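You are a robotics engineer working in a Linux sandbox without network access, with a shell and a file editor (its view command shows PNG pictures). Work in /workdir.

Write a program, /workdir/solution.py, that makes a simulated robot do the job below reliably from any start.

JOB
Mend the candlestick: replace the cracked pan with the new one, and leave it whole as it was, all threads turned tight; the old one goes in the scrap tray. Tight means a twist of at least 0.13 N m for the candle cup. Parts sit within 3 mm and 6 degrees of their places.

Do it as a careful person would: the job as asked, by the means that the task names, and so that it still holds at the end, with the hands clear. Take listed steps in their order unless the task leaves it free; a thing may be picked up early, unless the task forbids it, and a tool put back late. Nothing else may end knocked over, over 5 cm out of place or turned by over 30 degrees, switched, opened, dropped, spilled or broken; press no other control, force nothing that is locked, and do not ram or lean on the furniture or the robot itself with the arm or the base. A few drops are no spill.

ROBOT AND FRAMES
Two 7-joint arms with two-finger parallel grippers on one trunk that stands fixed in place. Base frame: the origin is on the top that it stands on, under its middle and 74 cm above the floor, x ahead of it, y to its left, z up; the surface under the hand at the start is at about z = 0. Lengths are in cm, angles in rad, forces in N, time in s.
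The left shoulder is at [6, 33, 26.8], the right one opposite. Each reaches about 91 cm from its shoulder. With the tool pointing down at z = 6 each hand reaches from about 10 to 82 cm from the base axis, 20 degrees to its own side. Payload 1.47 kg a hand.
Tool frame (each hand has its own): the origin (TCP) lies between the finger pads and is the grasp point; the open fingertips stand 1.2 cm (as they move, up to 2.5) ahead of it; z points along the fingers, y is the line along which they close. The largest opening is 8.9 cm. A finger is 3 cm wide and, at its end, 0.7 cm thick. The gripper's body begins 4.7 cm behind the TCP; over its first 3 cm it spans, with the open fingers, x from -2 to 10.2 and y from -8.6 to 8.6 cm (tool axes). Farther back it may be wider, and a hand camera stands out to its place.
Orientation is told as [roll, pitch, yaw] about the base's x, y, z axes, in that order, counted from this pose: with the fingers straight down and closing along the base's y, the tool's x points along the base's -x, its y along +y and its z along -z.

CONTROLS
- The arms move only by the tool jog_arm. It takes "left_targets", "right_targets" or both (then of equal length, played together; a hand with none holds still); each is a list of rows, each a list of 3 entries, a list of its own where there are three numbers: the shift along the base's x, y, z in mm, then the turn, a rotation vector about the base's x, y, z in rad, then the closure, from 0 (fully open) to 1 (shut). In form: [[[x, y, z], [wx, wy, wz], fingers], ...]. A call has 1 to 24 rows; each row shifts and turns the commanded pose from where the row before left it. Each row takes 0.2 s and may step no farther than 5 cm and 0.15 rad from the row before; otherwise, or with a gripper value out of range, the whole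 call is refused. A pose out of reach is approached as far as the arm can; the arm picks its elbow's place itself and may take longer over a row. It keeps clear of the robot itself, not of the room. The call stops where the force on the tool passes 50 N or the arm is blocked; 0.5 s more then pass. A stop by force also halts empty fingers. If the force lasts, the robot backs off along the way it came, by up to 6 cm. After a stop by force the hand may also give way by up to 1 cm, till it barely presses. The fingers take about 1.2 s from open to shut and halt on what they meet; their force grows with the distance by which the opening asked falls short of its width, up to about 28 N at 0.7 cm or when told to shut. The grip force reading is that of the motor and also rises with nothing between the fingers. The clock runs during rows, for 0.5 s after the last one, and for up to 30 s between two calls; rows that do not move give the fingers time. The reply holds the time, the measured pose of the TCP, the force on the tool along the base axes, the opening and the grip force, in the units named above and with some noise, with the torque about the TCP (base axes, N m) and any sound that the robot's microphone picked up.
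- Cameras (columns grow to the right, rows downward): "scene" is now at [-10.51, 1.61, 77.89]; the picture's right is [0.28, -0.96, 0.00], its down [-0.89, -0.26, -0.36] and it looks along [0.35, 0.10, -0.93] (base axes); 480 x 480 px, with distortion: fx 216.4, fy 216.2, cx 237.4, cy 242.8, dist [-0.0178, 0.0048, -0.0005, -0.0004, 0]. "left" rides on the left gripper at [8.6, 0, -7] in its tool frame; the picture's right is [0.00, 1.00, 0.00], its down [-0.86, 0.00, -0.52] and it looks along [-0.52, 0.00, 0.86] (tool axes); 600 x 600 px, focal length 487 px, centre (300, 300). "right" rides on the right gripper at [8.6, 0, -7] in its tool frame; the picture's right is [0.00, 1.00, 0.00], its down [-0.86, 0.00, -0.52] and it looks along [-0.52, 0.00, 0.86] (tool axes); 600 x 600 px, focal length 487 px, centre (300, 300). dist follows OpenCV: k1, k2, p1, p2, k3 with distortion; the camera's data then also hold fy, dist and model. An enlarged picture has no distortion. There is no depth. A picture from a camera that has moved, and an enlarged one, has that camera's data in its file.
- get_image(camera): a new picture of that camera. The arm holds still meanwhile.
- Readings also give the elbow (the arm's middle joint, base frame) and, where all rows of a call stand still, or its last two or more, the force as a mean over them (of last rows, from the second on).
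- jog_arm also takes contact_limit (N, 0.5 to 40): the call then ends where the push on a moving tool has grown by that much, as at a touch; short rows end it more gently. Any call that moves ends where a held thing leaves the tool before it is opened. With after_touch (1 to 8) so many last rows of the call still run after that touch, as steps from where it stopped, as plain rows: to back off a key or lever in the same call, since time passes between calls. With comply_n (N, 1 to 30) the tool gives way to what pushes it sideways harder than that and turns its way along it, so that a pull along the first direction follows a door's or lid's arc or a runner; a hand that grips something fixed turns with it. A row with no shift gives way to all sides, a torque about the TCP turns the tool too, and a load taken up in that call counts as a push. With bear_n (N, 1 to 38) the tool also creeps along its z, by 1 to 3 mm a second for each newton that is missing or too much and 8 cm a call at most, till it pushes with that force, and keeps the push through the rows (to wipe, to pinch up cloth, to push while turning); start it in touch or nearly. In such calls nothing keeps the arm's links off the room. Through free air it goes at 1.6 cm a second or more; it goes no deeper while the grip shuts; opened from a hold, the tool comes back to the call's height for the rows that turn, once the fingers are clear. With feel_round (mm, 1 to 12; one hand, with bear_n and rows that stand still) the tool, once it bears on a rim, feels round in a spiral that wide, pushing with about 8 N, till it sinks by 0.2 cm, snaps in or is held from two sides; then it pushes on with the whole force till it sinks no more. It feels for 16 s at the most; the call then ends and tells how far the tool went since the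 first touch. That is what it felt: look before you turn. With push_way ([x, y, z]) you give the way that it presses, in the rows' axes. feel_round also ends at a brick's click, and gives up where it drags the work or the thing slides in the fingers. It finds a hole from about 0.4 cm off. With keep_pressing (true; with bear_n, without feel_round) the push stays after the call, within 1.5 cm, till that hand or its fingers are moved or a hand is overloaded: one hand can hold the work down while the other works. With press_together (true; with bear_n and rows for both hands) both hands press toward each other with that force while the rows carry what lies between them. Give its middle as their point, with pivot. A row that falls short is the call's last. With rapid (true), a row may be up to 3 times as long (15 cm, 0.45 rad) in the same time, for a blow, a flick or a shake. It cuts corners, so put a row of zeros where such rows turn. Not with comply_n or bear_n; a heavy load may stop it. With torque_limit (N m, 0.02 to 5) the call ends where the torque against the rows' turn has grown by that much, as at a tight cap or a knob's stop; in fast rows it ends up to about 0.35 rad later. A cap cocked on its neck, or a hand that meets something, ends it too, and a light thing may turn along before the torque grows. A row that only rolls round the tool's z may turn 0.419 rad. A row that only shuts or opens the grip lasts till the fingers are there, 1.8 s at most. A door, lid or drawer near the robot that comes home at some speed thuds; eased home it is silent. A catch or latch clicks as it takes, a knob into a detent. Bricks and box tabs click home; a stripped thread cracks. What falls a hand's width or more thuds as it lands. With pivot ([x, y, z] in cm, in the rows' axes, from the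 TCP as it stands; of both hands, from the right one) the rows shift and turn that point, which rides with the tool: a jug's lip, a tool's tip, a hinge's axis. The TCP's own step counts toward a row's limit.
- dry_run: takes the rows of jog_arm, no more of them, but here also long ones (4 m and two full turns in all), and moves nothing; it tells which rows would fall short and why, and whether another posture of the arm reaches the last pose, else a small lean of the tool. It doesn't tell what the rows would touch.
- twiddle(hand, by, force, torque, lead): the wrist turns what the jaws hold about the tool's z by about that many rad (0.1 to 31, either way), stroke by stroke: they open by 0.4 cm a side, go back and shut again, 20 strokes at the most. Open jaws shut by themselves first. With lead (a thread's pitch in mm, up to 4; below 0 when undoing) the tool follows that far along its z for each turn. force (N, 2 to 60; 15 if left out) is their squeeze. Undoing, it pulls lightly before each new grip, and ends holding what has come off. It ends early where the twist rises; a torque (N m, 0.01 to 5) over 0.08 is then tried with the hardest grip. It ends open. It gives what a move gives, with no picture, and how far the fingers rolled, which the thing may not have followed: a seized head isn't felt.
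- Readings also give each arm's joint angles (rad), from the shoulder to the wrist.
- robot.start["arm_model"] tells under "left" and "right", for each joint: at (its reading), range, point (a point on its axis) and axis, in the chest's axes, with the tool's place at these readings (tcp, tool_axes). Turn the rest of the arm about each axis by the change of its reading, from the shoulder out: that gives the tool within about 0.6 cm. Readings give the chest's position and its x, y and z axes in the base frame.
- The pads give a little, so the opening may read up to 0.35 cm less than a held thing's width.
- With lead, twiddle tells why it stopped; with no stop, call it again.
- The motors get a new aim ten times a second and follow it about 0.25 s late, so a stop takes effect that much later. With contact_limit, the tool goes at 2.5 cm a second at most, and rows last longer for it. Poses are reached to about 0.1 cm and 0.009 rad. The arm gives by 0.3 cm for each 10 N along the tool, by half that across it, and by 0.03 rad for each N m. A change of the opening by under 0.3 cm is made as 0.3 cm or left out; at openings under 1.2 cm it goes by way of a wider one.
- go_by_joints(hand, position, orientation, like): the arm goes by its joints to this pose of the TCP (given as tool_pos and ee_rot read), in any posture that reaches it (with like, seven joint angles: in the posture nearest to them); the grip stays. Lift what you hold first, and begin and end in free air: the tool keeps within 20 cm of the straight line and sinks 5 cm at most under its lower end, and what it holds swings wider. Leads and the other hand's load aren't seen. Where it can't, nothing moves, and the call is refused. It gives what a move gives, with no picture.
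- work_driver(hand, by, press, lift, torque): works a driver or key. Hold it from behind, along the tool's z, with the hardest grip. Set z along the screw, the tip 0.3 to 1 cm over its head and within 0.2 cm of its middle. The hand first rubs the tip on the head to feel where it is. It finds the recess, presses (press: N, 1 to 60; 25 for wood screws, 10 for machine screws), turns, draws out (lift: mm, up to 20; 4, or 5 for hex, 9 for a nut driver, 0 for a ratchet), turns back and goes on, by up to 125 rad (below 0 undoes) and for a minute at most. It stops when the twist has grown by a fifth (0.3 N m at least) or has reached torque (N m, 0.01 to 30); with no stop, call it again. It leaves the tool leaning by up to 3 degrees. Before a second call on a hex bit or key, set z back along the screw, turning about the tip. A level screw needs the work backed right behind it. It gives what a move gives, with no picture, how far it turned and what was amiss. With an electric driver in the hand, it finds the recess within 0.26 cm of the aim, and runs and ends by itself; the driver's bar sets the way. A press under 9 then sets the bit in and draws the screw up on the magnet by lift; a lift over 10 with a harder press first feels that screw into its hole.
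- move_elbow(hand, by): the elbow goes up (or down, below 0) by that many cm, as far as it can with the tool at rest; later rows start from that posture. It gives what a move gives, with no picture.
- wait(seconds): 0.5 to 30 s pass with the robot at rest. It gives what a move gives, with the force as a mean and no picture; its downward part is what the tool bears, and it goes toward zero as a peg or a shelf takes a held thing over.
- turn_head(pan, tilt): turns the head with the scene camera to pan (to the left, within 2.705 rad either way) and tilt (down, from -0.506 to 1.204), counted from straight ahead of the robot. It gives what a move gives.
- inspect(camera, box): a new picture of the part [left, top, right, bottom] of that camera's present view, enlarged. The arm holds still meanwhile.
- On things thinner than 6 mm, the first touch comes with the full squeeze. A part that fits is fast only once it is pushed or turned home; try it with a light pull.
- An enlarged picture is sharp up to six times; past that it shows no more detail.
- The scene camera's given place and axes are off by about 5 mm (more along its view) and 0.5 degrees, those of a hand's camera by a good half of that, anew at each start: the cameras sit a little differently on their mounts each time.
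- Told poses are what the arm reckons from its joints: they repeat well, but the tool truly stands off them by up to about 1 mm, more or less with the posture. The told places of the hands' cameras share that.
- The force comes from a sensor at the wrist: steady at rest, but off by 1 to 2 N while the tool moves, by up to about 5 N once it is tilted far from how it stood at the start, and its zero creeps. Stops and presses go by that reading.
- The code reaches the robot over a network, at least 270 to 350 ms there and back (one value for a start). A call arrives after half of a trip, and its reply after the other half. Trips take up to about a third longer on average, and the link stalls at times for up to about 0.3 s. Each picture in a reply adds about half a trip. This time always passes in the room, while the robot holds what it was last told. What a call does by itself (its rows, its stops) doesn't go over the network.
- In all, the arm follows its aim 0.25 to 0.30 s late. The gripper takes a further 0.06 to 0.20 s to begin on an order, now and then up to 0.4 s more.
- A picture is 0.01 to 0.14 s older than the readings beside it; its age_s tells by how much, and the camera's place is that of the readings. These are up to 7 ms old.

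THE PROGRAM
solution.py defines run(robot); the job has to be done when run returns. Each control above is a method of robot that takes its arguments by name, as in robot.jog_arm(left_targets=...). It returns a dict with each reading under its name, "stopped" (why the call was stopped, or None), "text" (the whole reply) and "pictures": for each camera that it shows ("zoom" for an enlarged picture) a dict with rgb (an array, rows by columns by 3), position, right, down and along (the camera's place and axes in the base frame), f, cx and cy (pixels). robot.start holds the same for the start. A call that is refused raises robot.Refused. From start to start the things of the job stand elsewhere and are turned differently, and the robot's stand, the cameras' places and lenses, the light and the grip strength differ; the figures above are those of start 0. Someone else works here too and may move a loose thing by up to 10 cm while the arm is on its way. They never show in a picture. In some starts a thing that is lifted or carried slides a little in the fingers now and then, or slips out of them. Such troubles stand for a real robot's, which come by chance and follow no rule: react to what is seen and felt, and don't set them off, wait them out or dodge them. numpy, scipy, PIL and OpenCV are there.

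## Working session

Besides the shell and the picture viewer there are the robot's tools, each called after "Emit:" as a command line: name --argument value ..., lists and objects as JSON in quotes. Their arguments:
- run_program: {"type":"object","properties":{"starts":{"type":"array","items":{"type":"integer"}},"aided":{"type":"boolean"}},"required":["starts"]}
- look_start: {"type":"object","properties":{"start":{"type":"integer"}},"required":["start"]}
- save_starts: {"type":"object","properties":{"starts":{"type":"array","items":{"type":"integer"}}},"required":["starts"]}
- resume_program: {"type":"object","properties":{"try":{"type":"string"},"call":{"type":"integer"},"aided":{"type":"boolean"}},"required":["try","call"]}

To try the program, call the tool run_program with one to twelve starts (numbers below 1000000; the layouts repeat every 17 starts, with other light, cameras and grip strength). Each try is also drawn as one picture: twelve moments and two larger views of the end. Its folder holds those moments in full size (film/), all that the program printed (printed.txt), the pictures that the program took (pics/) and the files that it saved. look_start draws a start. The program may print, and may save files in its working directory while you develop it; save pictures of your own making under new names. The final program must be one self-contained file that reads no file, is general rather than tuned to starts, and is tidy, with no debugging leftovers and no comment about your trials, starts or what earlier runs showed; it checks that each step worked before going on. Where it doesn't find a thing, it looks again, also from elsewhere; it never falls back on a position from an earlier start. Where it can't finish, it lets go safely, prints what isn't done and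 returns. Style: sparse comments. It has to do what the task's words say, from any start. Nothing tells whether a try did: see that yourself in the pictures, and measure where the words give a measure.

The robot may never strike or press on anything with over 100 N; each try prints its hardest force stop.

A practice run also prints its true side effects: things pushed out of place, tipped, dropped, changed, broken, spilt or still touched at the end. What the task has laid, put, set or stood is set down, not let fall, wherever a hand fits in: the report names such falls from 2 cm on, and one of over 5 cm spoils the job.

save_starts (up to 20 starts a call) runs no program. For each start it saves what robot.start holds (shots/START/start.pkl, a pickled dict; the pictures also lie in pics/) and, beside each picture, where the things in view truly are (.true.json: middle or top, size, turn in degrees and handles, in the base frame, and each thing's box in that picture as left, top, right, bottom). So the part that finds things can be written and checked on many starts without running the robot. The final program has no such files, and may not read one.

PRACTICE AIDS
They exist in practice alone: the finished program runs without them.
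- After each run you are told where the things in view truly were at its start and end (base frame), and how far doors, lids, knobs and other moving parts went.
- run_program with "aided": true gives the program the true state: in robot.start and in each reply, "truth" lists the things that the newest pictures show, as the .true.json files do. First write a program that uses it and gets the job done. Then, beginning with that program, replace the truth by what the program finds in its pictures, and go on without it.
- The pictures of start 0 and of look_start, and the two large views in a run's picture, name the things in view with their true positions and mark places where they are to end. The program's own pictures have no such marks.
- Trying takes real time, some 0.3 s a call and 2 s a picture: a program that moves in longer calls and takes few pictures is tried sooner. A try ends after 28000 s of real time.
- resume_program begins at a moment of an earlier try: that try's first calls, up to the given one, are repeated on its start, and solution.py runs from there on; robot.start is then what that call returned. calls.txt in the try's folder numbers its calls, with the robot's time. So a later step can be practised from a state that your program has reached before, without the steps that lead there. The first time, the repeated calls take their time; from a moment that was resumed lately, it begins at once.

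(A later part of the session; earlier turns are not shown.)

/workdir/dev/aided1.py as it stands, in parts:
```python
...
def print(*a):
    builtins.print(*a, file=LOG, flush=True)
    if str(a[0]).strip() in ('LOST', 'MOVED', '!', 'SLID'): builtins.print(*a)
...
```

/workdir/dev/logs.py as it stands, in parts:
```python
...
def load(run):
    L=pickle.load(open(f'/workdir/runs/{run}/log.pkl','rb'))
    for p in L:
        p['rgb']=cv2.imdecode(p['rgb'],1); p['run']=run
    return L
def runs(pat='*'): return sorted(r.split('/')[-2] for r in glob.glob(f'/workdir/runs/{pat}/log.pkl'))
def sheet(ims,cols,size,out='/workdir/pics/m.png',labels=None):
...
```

View /workdir/pics/m.png

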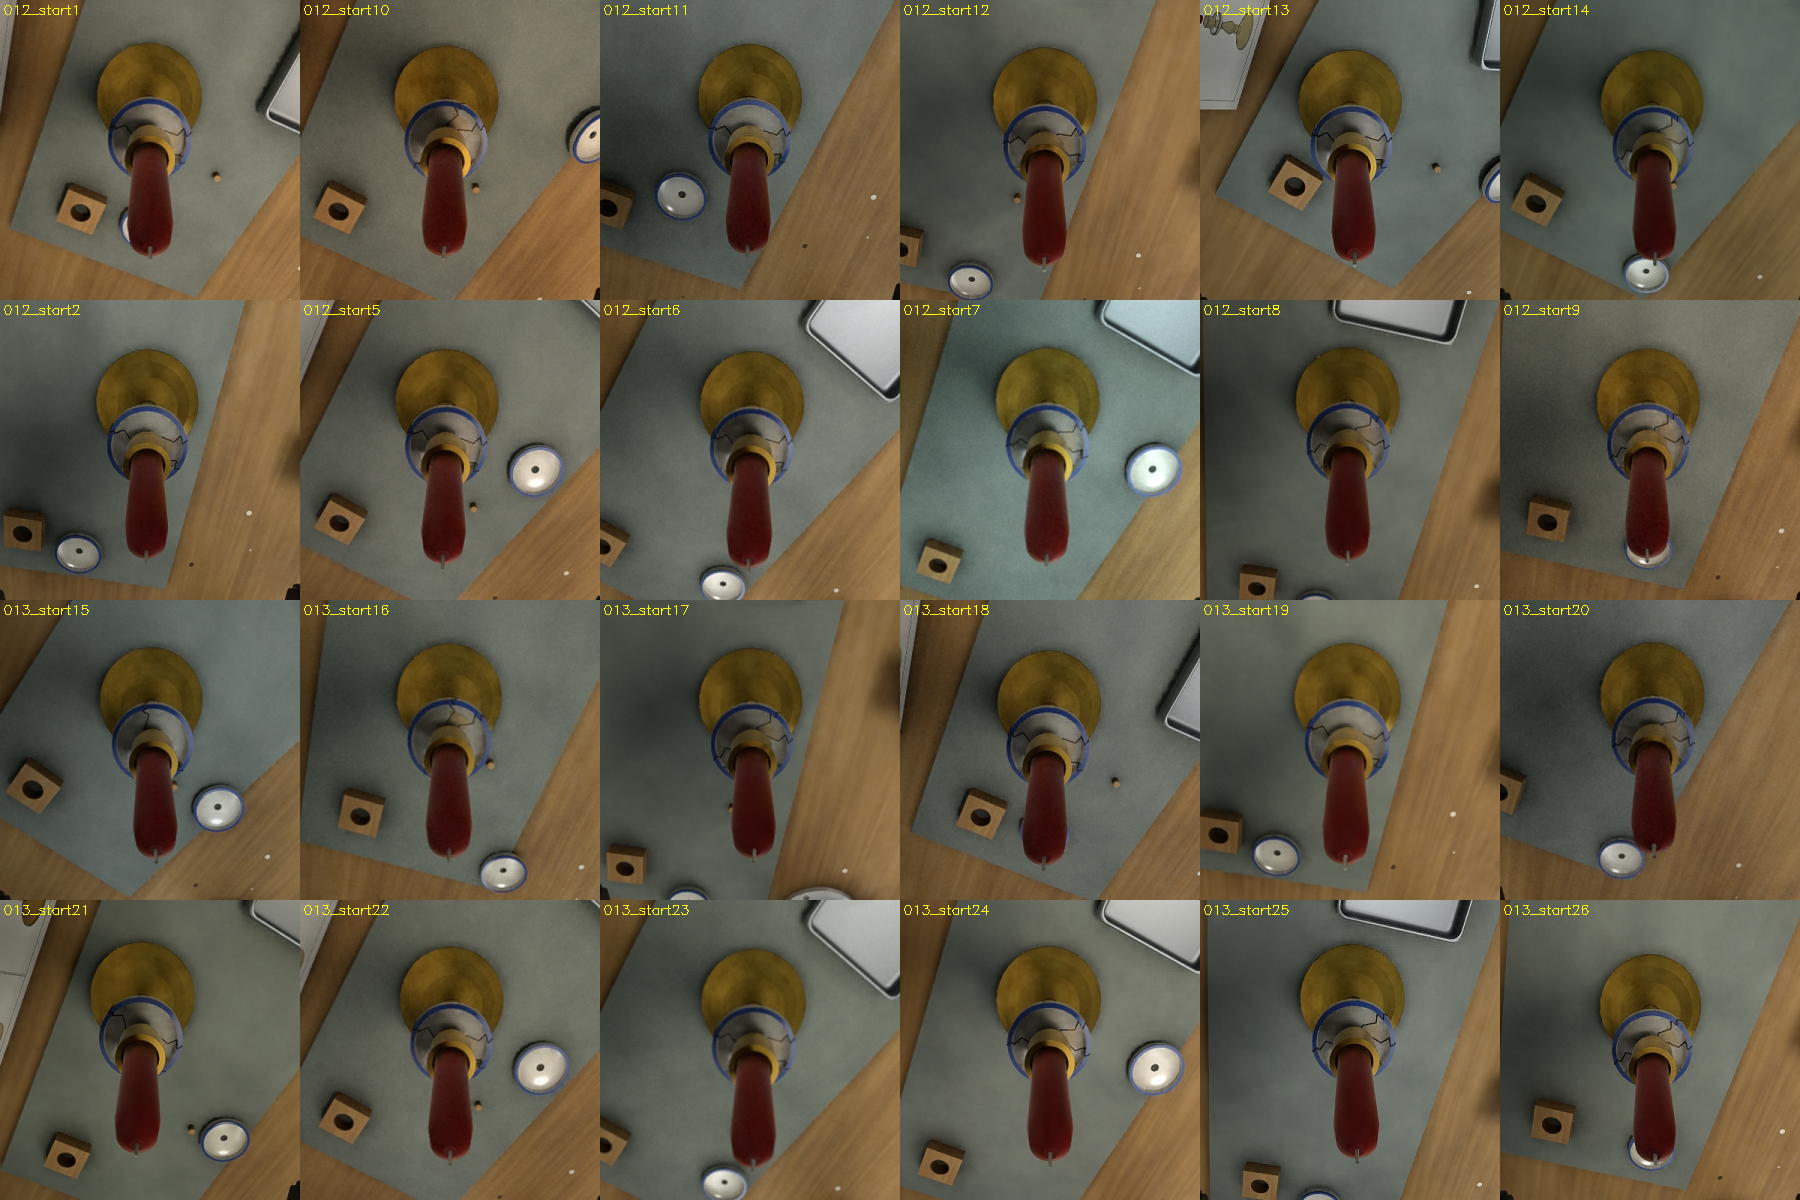

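```bash
cd /workdir; ls; ls dev runs; cat dev/aided1.py
```

```text
dev
pics
runs
shots
solution.py
start0
tab.py
dev:
aided1.py
base.py
geo.py
logs.py
mont.py

runs:
002_start1
003_start3
004_start3
005_start3
006_start3
007_start3
008_start3
009_start3
010_start3
011_start0
011_start4
012_start1
012_start10
012_start11
012_start12
012_start13
012_start14
012_start2
012_start5
012_start6
012_start7
012_start8
012_start9
013_start15
013_start16
013_start17
013_start18
013_start19
013_start20
013_start21
013_start22
013_start23
013_start24
013_start25
013_start26
import numpy as np, cv2, pickle
from scipy.spatial.transform import Rotation as Rot
DOWN = np.array([[-1., 0, 0], [0, 1, 0], [0, 0, -1]])
Z3 = [0, 0, 0]
def rot(rpy): return Rot.from_euler('xyz', rpy).as_matrix() @ DOWN
SH = {'left': np.array([6., 33]), 'right': np.array([6., -33])}
class Lost(Exception): pass
import builtins
LOG = open('log.txt', 'w')
def print(*a):
    builtins.print(*a, file=LOG, flush=True)
    if str(a[0]).strip() in ('LOST', 'MOVED', '!', 'SLID'): builtins.print(*a)
class W:
    def __init__(s, robot): s.r, s.last, s.log, s.T = robot, robot.start, [], {}; s.note(robot.start)
    def note(s, o):
        for t in o.get('truth', []):
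            if 'centre' in t:
                old = s.T.get(t['name'])
                s.T[t['name']] = t
    def c(s, n): return np.array(s.T[n]['centre'])
    def pic(s, cam, tag, box=None):
        o = s.r.inspect(camera=cam, box=box) if box else s.r.get_image(camera=cam)
        s.note(o); p = dict(list(o['pictures'].values())[0])
        p['rgb'] = cv2.imencode('.png', p['rgb'])[1]
        p.update(tag=tag, cam=cam, T=dict(s.T), last={k: v for k, v in s.last.items() if k not in ('pictures', 'truth', 'arm_model')})
        s.log.append(p)
class Arm:
    def __init__(s, w, side): s.w, s.side, s.grip, s.yaw = w, side, 0.0, 0.0
    def g(s, k): return s.w.last[s.side + '_' + k]
    @property
    def p(s): return np.array(s.g('tool_pos'))
    def jog(s, rows, **k):
        for i in range(0, len(rows), 24):
            o = s.w.last = s.w.r.jog_arm(**{s.side + '_targets': rows[i:i + 24]}, **k)
            ex = [l for l in o['text'].split('\n') if not any(l.startswith(k) for k in ('left_', 'right_', 'chest', 'head', 'time_s', 'left joints', 'right joints', 'stopped in'))]
            if ex: print('   !', o['time_s'], ex)
            if o['stopped']: break
        y = s.g('ee_rot')[2]
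        s.yaw = y + 2 * np.pi * np.round((s.yaw + sum(r[1][2] for r in rows[:i + 24]) * (0.5 if o['stopped'] else 1) - y) / (2 * np.pi))
        return o
    def go(s, p, yaw=None, step=4.0, turn=0.14, **k):
        d = np.array(p, float) - s.p
        r = s.g('ee_rot'); dy = 0 if yaw is None else yaw - s.yaw
        tilt = Rot.from_matrix(rot([0, 0, r[2]]) @ rot(r).T).as_rotvec()
        n = int(max(1, np.ceil(np.linalg.norm(d) / step), np.ceil(abs(dy) / turn)))
        rows = [[(d * 10 / n).tolist(), [0, 0, dy / n], s.grip] for _ in range(n)]
        rows[0][1] = (np.array(rows[0][1]) + tilt).tolist()
        return s.jog(rows, **k)
    def fine(s, p, yaw=None): s.go(p, yaw); return s.go(p, yaw)
    def width(s, w): s.grip = 1 - w / 8.88; return s.jog([[Z3, Z3, s.grip]])
    def roll(s, a, dz=0, step=0.4, still=0, **k):
        n = int(np.ceil(abs(a) / step))
        return s.jog([[[0, 0, dz * 10 / n], [0, 0, a / n], s.grip]] * n + [[Z3, Z3, s.grip]] * still, **k)
    def mid(s, p):
        d = np.array(p[:2]) - SH[s.side]
        return np.arctan2(d[1], d[0]) + (np.pi if s.side == 'left' else -np.pi)

def run(robot):
    w = W(robot)
    try: job(w)
    except Lost as e:
        print('LOST', e); robot.wait(seconds=3); w.pic('scene', 'lost', [150, 170, 350, 370]); print('LOST', w.T[str(e)])
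    finally: pickle.dump(w.log, open('log.pkl', 'wb'))

def job(w):
    L, R = Arm(w, 'left'), Arm(w, 'right')
    sc = w.last['pictures']['scene']; q = np.array([28., 0, 1]) - sc['position']
    u, v = sc['cx'] + sc['f'] * (q @ sc['right']) / (q @ sc['along']), sc['cy'] + sc['f'] * (q @ sc['down']) / (q @ sc['along'])
    w.pic('scene', 'start', [int(u - 105), int(v - 105), int(u + 105), int(v + 105)])
    T0 = {k: w.c(k) for k in w.T}
    def moved(tag):
        for k in T0:
            if np.linalg.norm(w.c(k) - T0[k]) > 0.7 and k not in handled:
                print('MOVED', tag, w.last['time_s'], k, T0[k], '->', w.c(k), w.T[k]['yaw'], w.T[k]['tilt']); T0[k] = w.c(k)
    handled = set()
    def park(A): A.go([A.p[0], A.p[1], max(A.p[2], 32)]); A.go([36, 36 if A is L else -36, 36], 0.9 if A is L else -0.9)
    def inhand(A, n, tag):
        w.pic(A.side, tag + ':' + n); moved(tag)
        print(tag, n, w.last['time_s'], 'off', np.round(w.c(n) - A.p, 1), 'tilt', w.T[n]['tilt'], 'w', A.g('gripper_width'), 'g', A.g('grip_force'), 'Fz', A.g('force')[2], 'q', np.round(A.g('joint angles'), 1))
        off = w.c(n) - A.p
        if tag != 'grip' and (abs(off[2] - A.off[2]) > 0.25 or np.hypot(*off[:2]) > 0.35 or w.T[n]['tilt'] > 2): print('SLID', tag, n, w.last['time_s'], np.round(off, 1), w.T[n]['tilt'])
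        A.off = off
        if A.g('gripper_width') < 1: raise Lost(n)
    def pick(A, n, dz, opening, hover, yaw):
        for i in range(4):
            c = w.c(n); A.grip = 1 - opening / 8.88
            A.go([c[0], c[1], max(A.p[2], hover)], yaw); A.go([c[0], c[1], hover], yaw); w.pic(A.side, 'hover:' + n); moved('hover')
            if np.linalg.norm(w.c(n) - c) < 0.3: break
        c = w.c(n); A.fine(c + [0, 0, dz], yaw); w.pic(A.side, 'down:' + n); moved('down')
        A.width(0); handled.add(n); inhand(A, n, 'grip')
    def place(A, n, where, z, travel, opening, yaw=None):
        A.go(A.p + [0, 0, 3], step=1); A.go([*A.p[:2], travel]); inhand(A, n, 'lift')
        A.go([*where()[:2], travel], yaw); inhand(A, n, 'carried')
        off = w.c(n) - A.p
        A.fine(np.array([*where()[:2], z + 3]) - off); inhand(A, n, 'over')
        off = w.c(n) - A.p
        A.fine(np.array([*where()[:2], z + 3]) - off)
        A.go(A.p - [0, 0, 3.6], step=0.3, contact_limit=3); inhand(A, n, 'set')
        if opening: A.width(opening); A.go(A.p + [0, 0, 7]); w.pic(A.side, 'left:' + n); print('   rests', w.c(n), w.T[n]['tilt'])
    def local(x, y):
        b = w.T['candlestick project board']; a = np.radians(b['yaw'])
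        return np.array(b['centre'][:2]) + x * np.array([np.cos(a), np.sin(a)]) + y * np.array([-np.sin(a), np.cos(a)])
    stem = lambda: w.c('candlestick stem')
    def calib(A, z):
        for k in (-1.9, 1.3, -0.3):
            c = stem(); A.go([c[0], c[1], z], A.mid(c) + k * (1 if A is L else -1)); w.pic(A.side, 'calib'); moved('calib')
    park(R); A = L
    calib(A, 32)
    pick(A, 'red candle', 2.5, 5, 31, A.mid(stem()) - 1.0)
    place(A, 'red candle', lambda: local(-20, 6), 6.8, 28, 4.5, A.mid(local(-20, 6)) - 1.6)
    A.go([*A.p[:2], 24]); m = A.mid(stem())
    pick(A, 'candle cup', 1.9, 5, 22, m - 1.6)
    p0 = A.p
    for s in range(10):
        A.roll(3.2, 0.064)
        print('  undo', s, A.p, A.g('force'), A.g('moment'), np.round(A.g('joint angles'), 1)) if s % 3 == 0 else 0
        if s < 9: A.width(4.4); A.roll(-3.2); A.width(0)
    A.go(A.p + [0, 0, 2], step=0.3, contact_limit=4)
    cands = [local(x, y) for x in range(-22, 23, 4) for y in (-7, -3, 1, 5, 8)]
    obst = [(stem(), 7), (w.c('new pan'), 6), (w.c('scrap tray'), 9), (local(-20, 6), 6), (local(-10, -6), 0), (SH['left'], 20), (np.zeros(2), 14)]
    spot = max(cands, key=lambda p: min(np.linalg.norm(p - o[:2]) - r for o, r in obst))
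    def away(p, A):
        ys = A.mid(p) + np.linspace(-2.3, 2.3, 47)
        def cl(y):
            x, yy = -np.array([np.cos(y), np.sin(y)]), np.array([-np.sin(y), np.cos(y)])
            pts = [p[:2] + 9 * x, p[:2] + 7 * yy, p[:2] - 7 * yy]
            return min(min(np.linalg.norm(q - o) - r for q in pts for o, r in ((stem()[:2], 3), (local(-20, 6), 1), (np.zeros(2), 8))), 7) - 0.2 * abs(y - A.yaw)
        return max(ys, key=cl)
    place(A, 'candle cup', lambda: spot, 3.1, 21, 4.6, away(spot, A))
    A.go([*A.p[:2], 22])
    pick(A, 'cracked pan', 1.65, 7.6, 21, A.mid(stem()) - 1.3)
    def trayyaw():
        y = np.radians(w.T['scrap tray']['yaw']) - np.pi / 2; m = A.mid(w.c('scrap tray')) - 0.5
        return y + np.pi * np.round((m - y) / np.pi)
    place(A, 'cracked pan', lambda: w.c('scrap tray'), 2.0, 19, 7, trayyaw())
    A.go([*A.p[:2], 22])
    if np.linalg.norm(w.c('new pan')[:2] - SH['left']) < 24:
        park(L); A = R; calib(A, 24)
    pick(A, 'new pan', 1.65, 7.8, 9, away(w.c('new pan'), A))
    place(A, 'new pan', stem, 13.4, 19, 7, A.mid(stem()) + (-1 if A is L else 1))
    if A is R: park(R); A = L
    A.go([*A.p[:2], 22]); m = A.mid(stem())
    pick(A, 'candle cup', 1.9, 5, 10, away(w.c('candle cup'), A))
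    place(A, 'candle cup', stem, 15.8, 22, 0, m + 1.6)
    for s in range(12):
        o = A.roll(-3.2, -0.064, step=0.14, torque_limit=0.08)
        if s % 3 == 0 or o['stopped']: print('  do', s, A.p, A.g('force'), A.g('moment'))
        if o['stopped']: break
        A.width(4.4); A.go(A.p, m + 1.6); A.width(0)
    for i in range(10):
        A.roll(-0.05, still=3); print('  tight', A.g('moment'), A.g('gripper_width'))
        if A.g('moment')[2] > 0.2: break
    A.width(4.6); A.go(A.p + [0, 0, 7]); w.pic(A.side, 'left:cup')
    pick(A, 'red candle', 2.5, 5, 17, A.mid(local(-20, 6)) - 1.6)
    place(A, 'red candle', stem, 21, 28, 4.5, A.mid(stem()) - 1.0)
    park(A); w.pic('scene', 'end', [int(u - 105), int(v - 105), int(u + 105), int(v + 105)]); moved('end')
```

```bash
cd /workdir; cat dev/logs.py dev/geo.py dev/mont.py; ls shots/0 shots/0/pics; cat shots/0/pics/000_scene.true.json | head -120
```

```text
import pickle, glob, cv2, numpy as np
def load(run):
    L=pickle.load(open(f'/workdir/runs/{run}/log.pkl','rb'))
    for p in L:
        p['rgb']=cv2.imdecode(p['rgb'],1); p['run']=run
    return L
def runs(pat='*'): return sorted(r.split('/')[-2] for r in glob.glob(f'/workdir/runs/{pat}/log.pkl'))
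def sheet(ims,cols,size,out='/workdir/pics/m.png',labels=None):
    o=[]
    for i,im in enumerate(ims):
        h,w=im.shape[:2]; k=size/max(h,w)
        im=cv2.resize(np.ascontiguousarray(im),(int(w*k),int(h*k)),interpolation=cv2.INTER_AREA if k<1 else cv2.INTER_CUBIC)
        c=np.zeros((size,size,3),np.uint8); c[:im.shape[0],:im.shape[1]]=im[:,:,::-1]
        if labels: cv2.putText(c,labels[i],(3,14),0,0.45,(0,255,255),1)
        o.append(c)
    while len(o)%cols: o.append(np.zeros_like(o[0]))
    cv2.imwrite(out,np.vstack([np.hstack(o[i:i+cols]) for i in range(0,len(o),cols)]))
import numpy as np, cv2, json
def load(path):
    d=json.load(open(path.replace('.png','.json')))
    for k in ('position','right','down','along'): d[k]=np.array(d[k],float)
    d['rgb']=cv2.imread(path)[:,:,::-1].copy()
    return d
def ray(d,u,v):
    return d['along']+d['right']*(u-d['cx'])/d['f']+d['down']*(v-d['cy'])/d.get('fy',d['f'])
def hit(d,u,v,z):
    r=ray(d,u,v); return d['position']+r*(z-d['position'][2])/r[2]
def proj(d,P):
    q=np.asarray(P,float)-d['position']; w=q@d['along']
    return np.stack([d['cx']+d['f']*(q@d['right'])/w, d['cy']+d.get('fy',d['f'])*(q@d['down'])/w],-1)
import sys,cv2,numpy as np
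out=sys.argv[1]; cols=int(sys.argv[2]); size=int(sys.argv[3]); fs=sys.argv[4:]
ims=[]
for f in fs:
    im=cv2.imread(f); h,w=im.shape[:2]; k=size/max(h,w)
    im=cv2.resize(im,(int(w*k),int(h*k)),interpolation=cv2.INTER_AREA if k<1 else cv2.INTER_CUBIC)
    c=np.zeros((size,size,3),np.uint8); c[:im.shape[0],:im.shape[1]]=im
    cv2.putText(c,'/'.join(f.split('/')[-3::2]),(3,14),0,0.45,(0,255,255),1); ims.append(c)
while len(ims)%cols: ims.append(np.zeros_like(ims[0]))
cv2.imwrite(out,np.vstack([np.hstack(ims[i:i+cols]) for i in range(0,len(ims),cols)]))
shots/0:
pics
start.pkl

shots/0/pics:
000_left.json
000_left.png
000_left.true.json
000_right.json
000_right.png
000_right.true.json
000_scene.json
000_scene.png
000_scene.true.json
{"time_s": 0.0, "things": [{"name": "candlestick stem", "centre": [20.4, 3.6, 7.6], "size": [10.4, 10.4, 13.4], "yaw": -83.0, "tilt": 0, "foot_top_z": [0.9, 14.3], "box": [240, 232, 268, 257]}, {"name": "new pan", "centre": [24.7, 31.3, 1.6], "size": [5.8, 5.8, 1.4], "yaw": -53.0, "tilt": 0, "foot_top_z": [0.9, 2.3], "box": [182, 208, 197, 222]}, {"name": "red candle", "centre": [20.4, 3.6, 21.0], "size": [2.0, 2.0, 11.8], "yaw": -83.0, "tilt": 0, "foot_top_z": [15.1, 26.9], "box": [255, 207, 264, 228]}, {"name": "candle cup", "centre": [20.4, 3.6, 15.3], "size": [3.0, 2.9, 4.4], "yaw": -83.0, "tilt": 0, "foot_top_z": [13.1, 17.5], "box": [252, 221, 263, 233]}, {"name": "cracked pan", "centre": [20.4, 3.6, 13.4], "size": [5.8, 5.8, 1.4], "yaw": -83.0, "tilt": 0, "foot_top_z": [12.7, 14.0], "box": [248, 221, 265, 239]}, {"name": "scrap tray", "top": [22.4, -12.4, 1.3], "size": [12.4, 10.4], "yaw": -91.0}, {"name": "candlestick leaflet", "centre": [52.5, 0.5, 13.3], "size": [42.0, 19.3, 26.5], "yaw": -88.0, "tilt": 0, "foot_top_z": [0.0, 26.5],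 "box": [227, 107, 358, 210]}, {"name": "scrap tray", "centre": [22.4, -12.4, 2.2], "size": [13.0, 11.0, 2.6], "yaw": -91.0, "tilt": 0, "foot_top_z": [0.9, 3.5], "box": [277, 231, 318, 269]}, {"name": "candlestick project board", "centre": [26.6, 5.5, 1.5], "size": [54.0, 26.0, 2.9], "yaw": -91.0, "tilt": 0, "foot_top_z": [0.0, 2.9], "box": [176, 185, 326, 281]}]}
```

```bash
cd /workdir; cat > /tmp/a.py <<'E'
import sys; sys.path.insert(0,'dev')
from logs import *
ims=[];lab=[]
for r in runs():
    L=load(r)
    for p in L:
        if p['tag']=='start': ims.append(p['rgb']); lab.append(r)
print(len(ims))
sheet(ims[:12],4,400,labels=lab[:12])
L=load('012_start5'); print([p['tag'] for p in L]); print({k:v for k,v in L[0].items() if k not in('rgb','T','last')}); print({k:v for k,v in L[1].items() if k not in('rgb','T')})
E
python3 /tmp/a.py
```

```text
26
['start', 'calib', 'calib', 'calib', 'hover:red candle', 'down:red candle', 'grip:red candle', 'lift:red candle', 'carried:red candle', 'over:red candle', 'set:red candle', 'left:red candle', 'hover:candle cup', 'down:candle cup', 'grip:candle cup', 'lift:candle cup', 'carried:candle cup', 'over:candle cup', 'set:candle cup', 'left:candle cup', 'hover:cracked pan', 'down:cracked pan', 'grip:cracked pan', 'lift:cracked pan', 'carried:cracked pan', 'over:cracked pan', 'set:cracked pan', 'left:cracked pan', 'hover:new pan', 'down:new pan', 'grip:new pan', 'lift:new pan', 'carried:new pan', 'over:new pan', 'set:new pan', 'left:new pan', 'hover:candle cup', 'down:candle cup', 'grip:candle cup', 'lift:candle cup', 'carried:candle cup', 'over:candle cup', 'set:candle cup', 'left:cup', 'hover:red candle', 'down:red candle', 'grip:red candle', 'lift:red candle', 'carried:red candle', 'over:red candle', 'set:red candle', 'left:red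 candle', 'end']
{'position': array([-9.06,  0.64, 78.97]), 'right': array([ 0.0913, -0.9958,  0.    ]), 'down': array([-0.8533, -0.0783, -0.5156]), 'along': array([ 0.5134,  0.0471, -0.8569]), 'f': 429.9, 'cx': 219.9, 'cy': 197.7, 'age_s': 0.084, 'tag': 'start', 'cam': 'scene', 'run': '012_start5'}
{'position': array([27.81,  4.41, 39.02]), 'right': array([-0.5258,  0.8506,  0.0038]), 'down': array([0.7299, 0.4488, 0.5156]), 'along': array([ 0.4369,  0.2739, -0.8568]), 'f': 486.8, 'cx': 300.0, 'cy': 300.0, 'age_s': 0.105, 'tag': 'calib', 'cam': 'left', 'last': {'stopped': None, 'text': "time_s: 5.6\nleft_tool_pos: [35.21, 8.8, 32.04]\nleft_ee_rot: [0.007, 0.002, 0.557]\nleft_force: [0.2, 0.3, 0.1]\nleft_moment: [-0.05, 0.02, -0.01]\nleft_gripper_width: 8.88\nleft_grip_force: 0.0\nleft_joint angles: [1.098, -0.358, -0.339, 2.108, -0.119, 1.379, -1.782]\nleft_elbow: [5.0, 38.79, 55.99]\nright_tool_pos: [35.98, -35.97, 35.98]\nright_ee_rot: [-0.002, 0.0, -0.901]\nright_force: [0.2, 0.2, -0.3]\nright_moment: [-0.03, 0.01, 0.01]\nright_gripper_width: 8.88\nright_grip_force: 0.0\nright_joint angles: [0.524, -0.668, -0.412, 2.185, -0.251, 1.583, -2.051]\nright_elbow: [-5.4, -41.99, 52.79]\nleft joints allow a turn about the tool's z of: [2.269, -5.061]\nchest position: [0.0, 0.02, 26.78]\nchest axes: [[1.0, 0.0, 0.0], [0.0, 1.0, 0.0], [0.0, 0.0, 1.0]]\nhead pan, tilt: [0.091, 1.03]", 'time_s': 5.6, 'left_tool_pos': [35.21, 8.8, 32.04], 'left_ee_rot': [0.007, 0.002, 0.557], 'left_force': [0.2, 0.3, 0.1], 'left_moment': [-0.05, 0.02, -0.01], 'left_gripper_width': 8.88, 'left_grip_force': 0.0, 'left_joint angles': [1.098, -0.358, -0.339, 2.108, -0.119, 1.379, -1.782], 'left_elbow': [5.0, 38.79, 55.99], 'right_tool_pos': [35.98, -35.97, 35.98], 'right_ee_rot': [-0.002, 0.0, -0.901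], 'right_force': [0.2, 0.2, -0.3], 'right_moment': [-0.03, 0.01, 0.01], 'right_gripper_width': 8.88, 'right_grip_force': 0.0, 'right_joint angles': [0.524, -0.668, -0.412, 2.185, -0.251, 1.583, -2.051], 'right_elbow': [-5.4, -41.99, 52.79], "left joints allow a turn about the tool's z of": [2.269, -5.061], 'chest position': [0.0, 0.02, 26.78], 'chest axes': [[1.0, 0.0, 0.0], [0.0, 1.0, 0.0], [0.0, 0.0, 1.0]], 'head pan, tilt': [0.091, 1.03]}, 'run': '012_start5'}
```

View /workdir/pics/m.png

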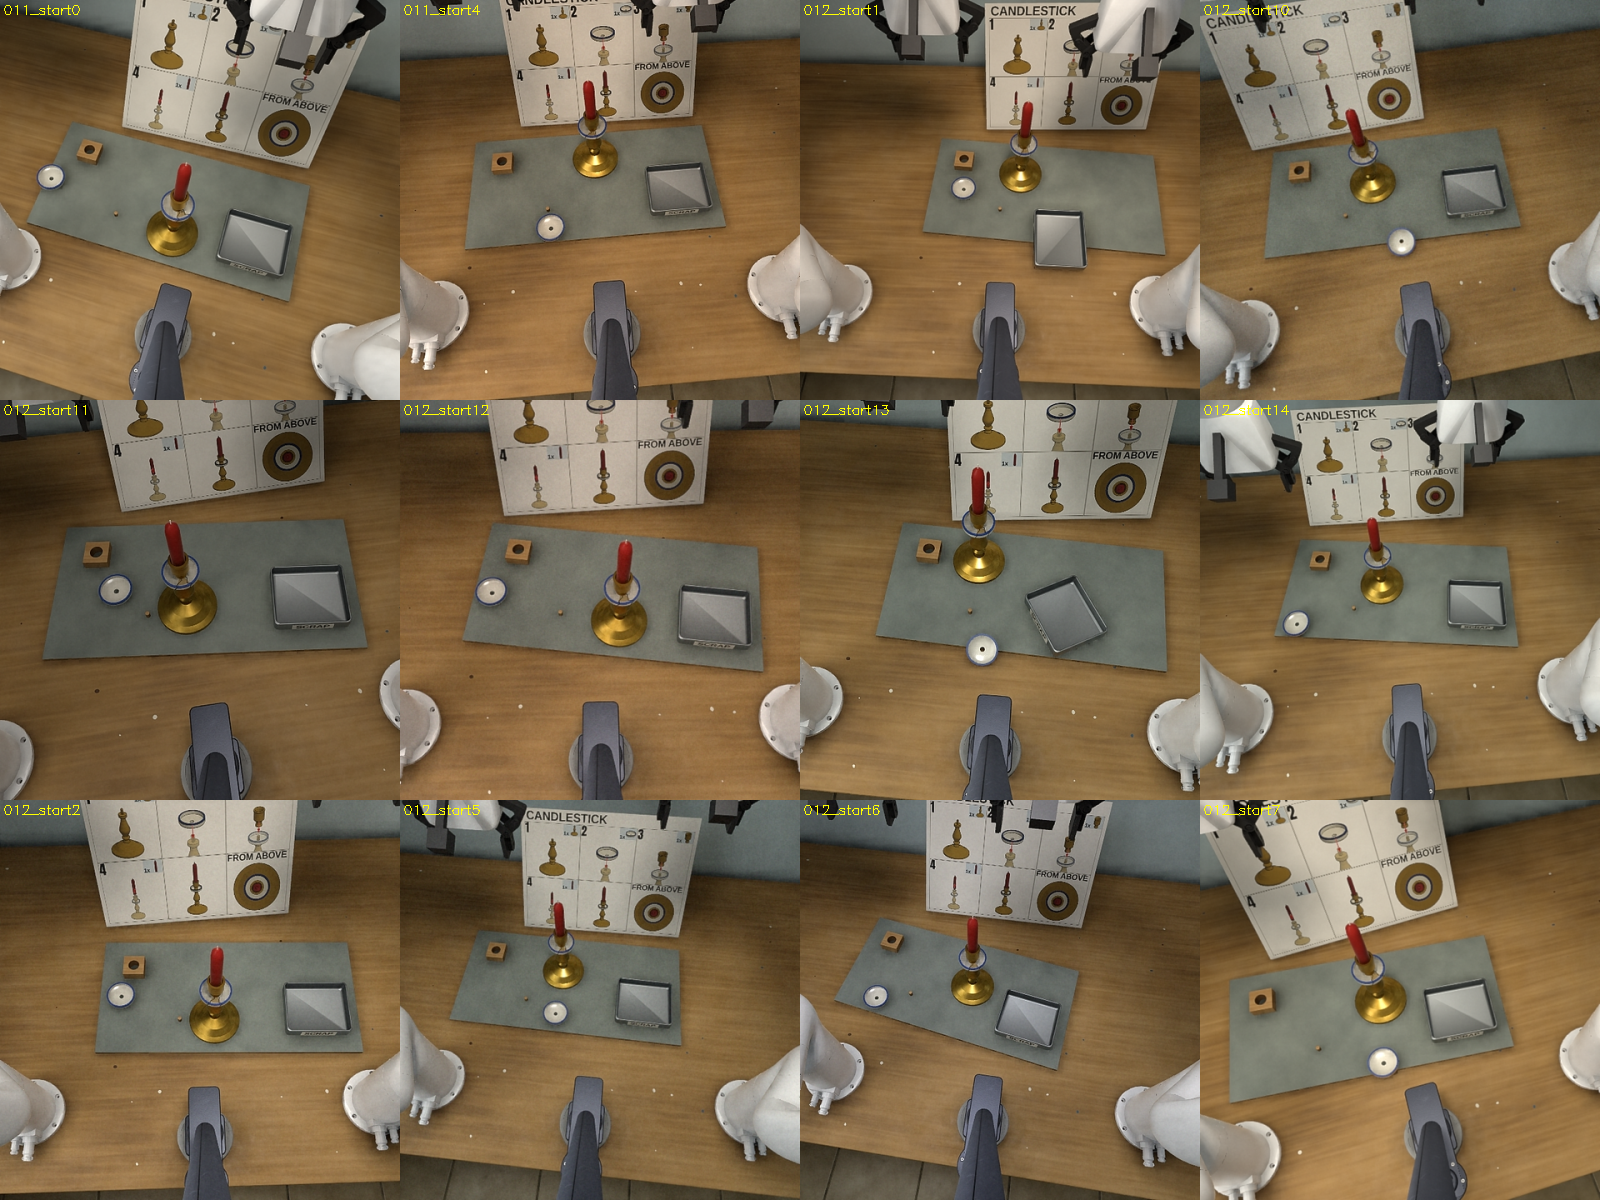

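```bash
cd /workdir; cat > /tmp/a.py <<'E'
import sys; sys.path.insert(0,'dev')
from logs import *
L=load('012_start5')
S=L[1:21]
sheet([p['rgb'] for p in S],5,380,labels=[p['tag'] for p in S])
S=L[21:53]
S=[p for p in S if p['tag'].split(':')[0] in('hover','down','lift','over','set','left')][:20]
sheet([p['rgb'] for p in S],5,380,labels=[p['tag'] for p in S],out='/workdir/pics/m2.png')
E
python3 /tmp/a.py
```

```text
(no output)
```

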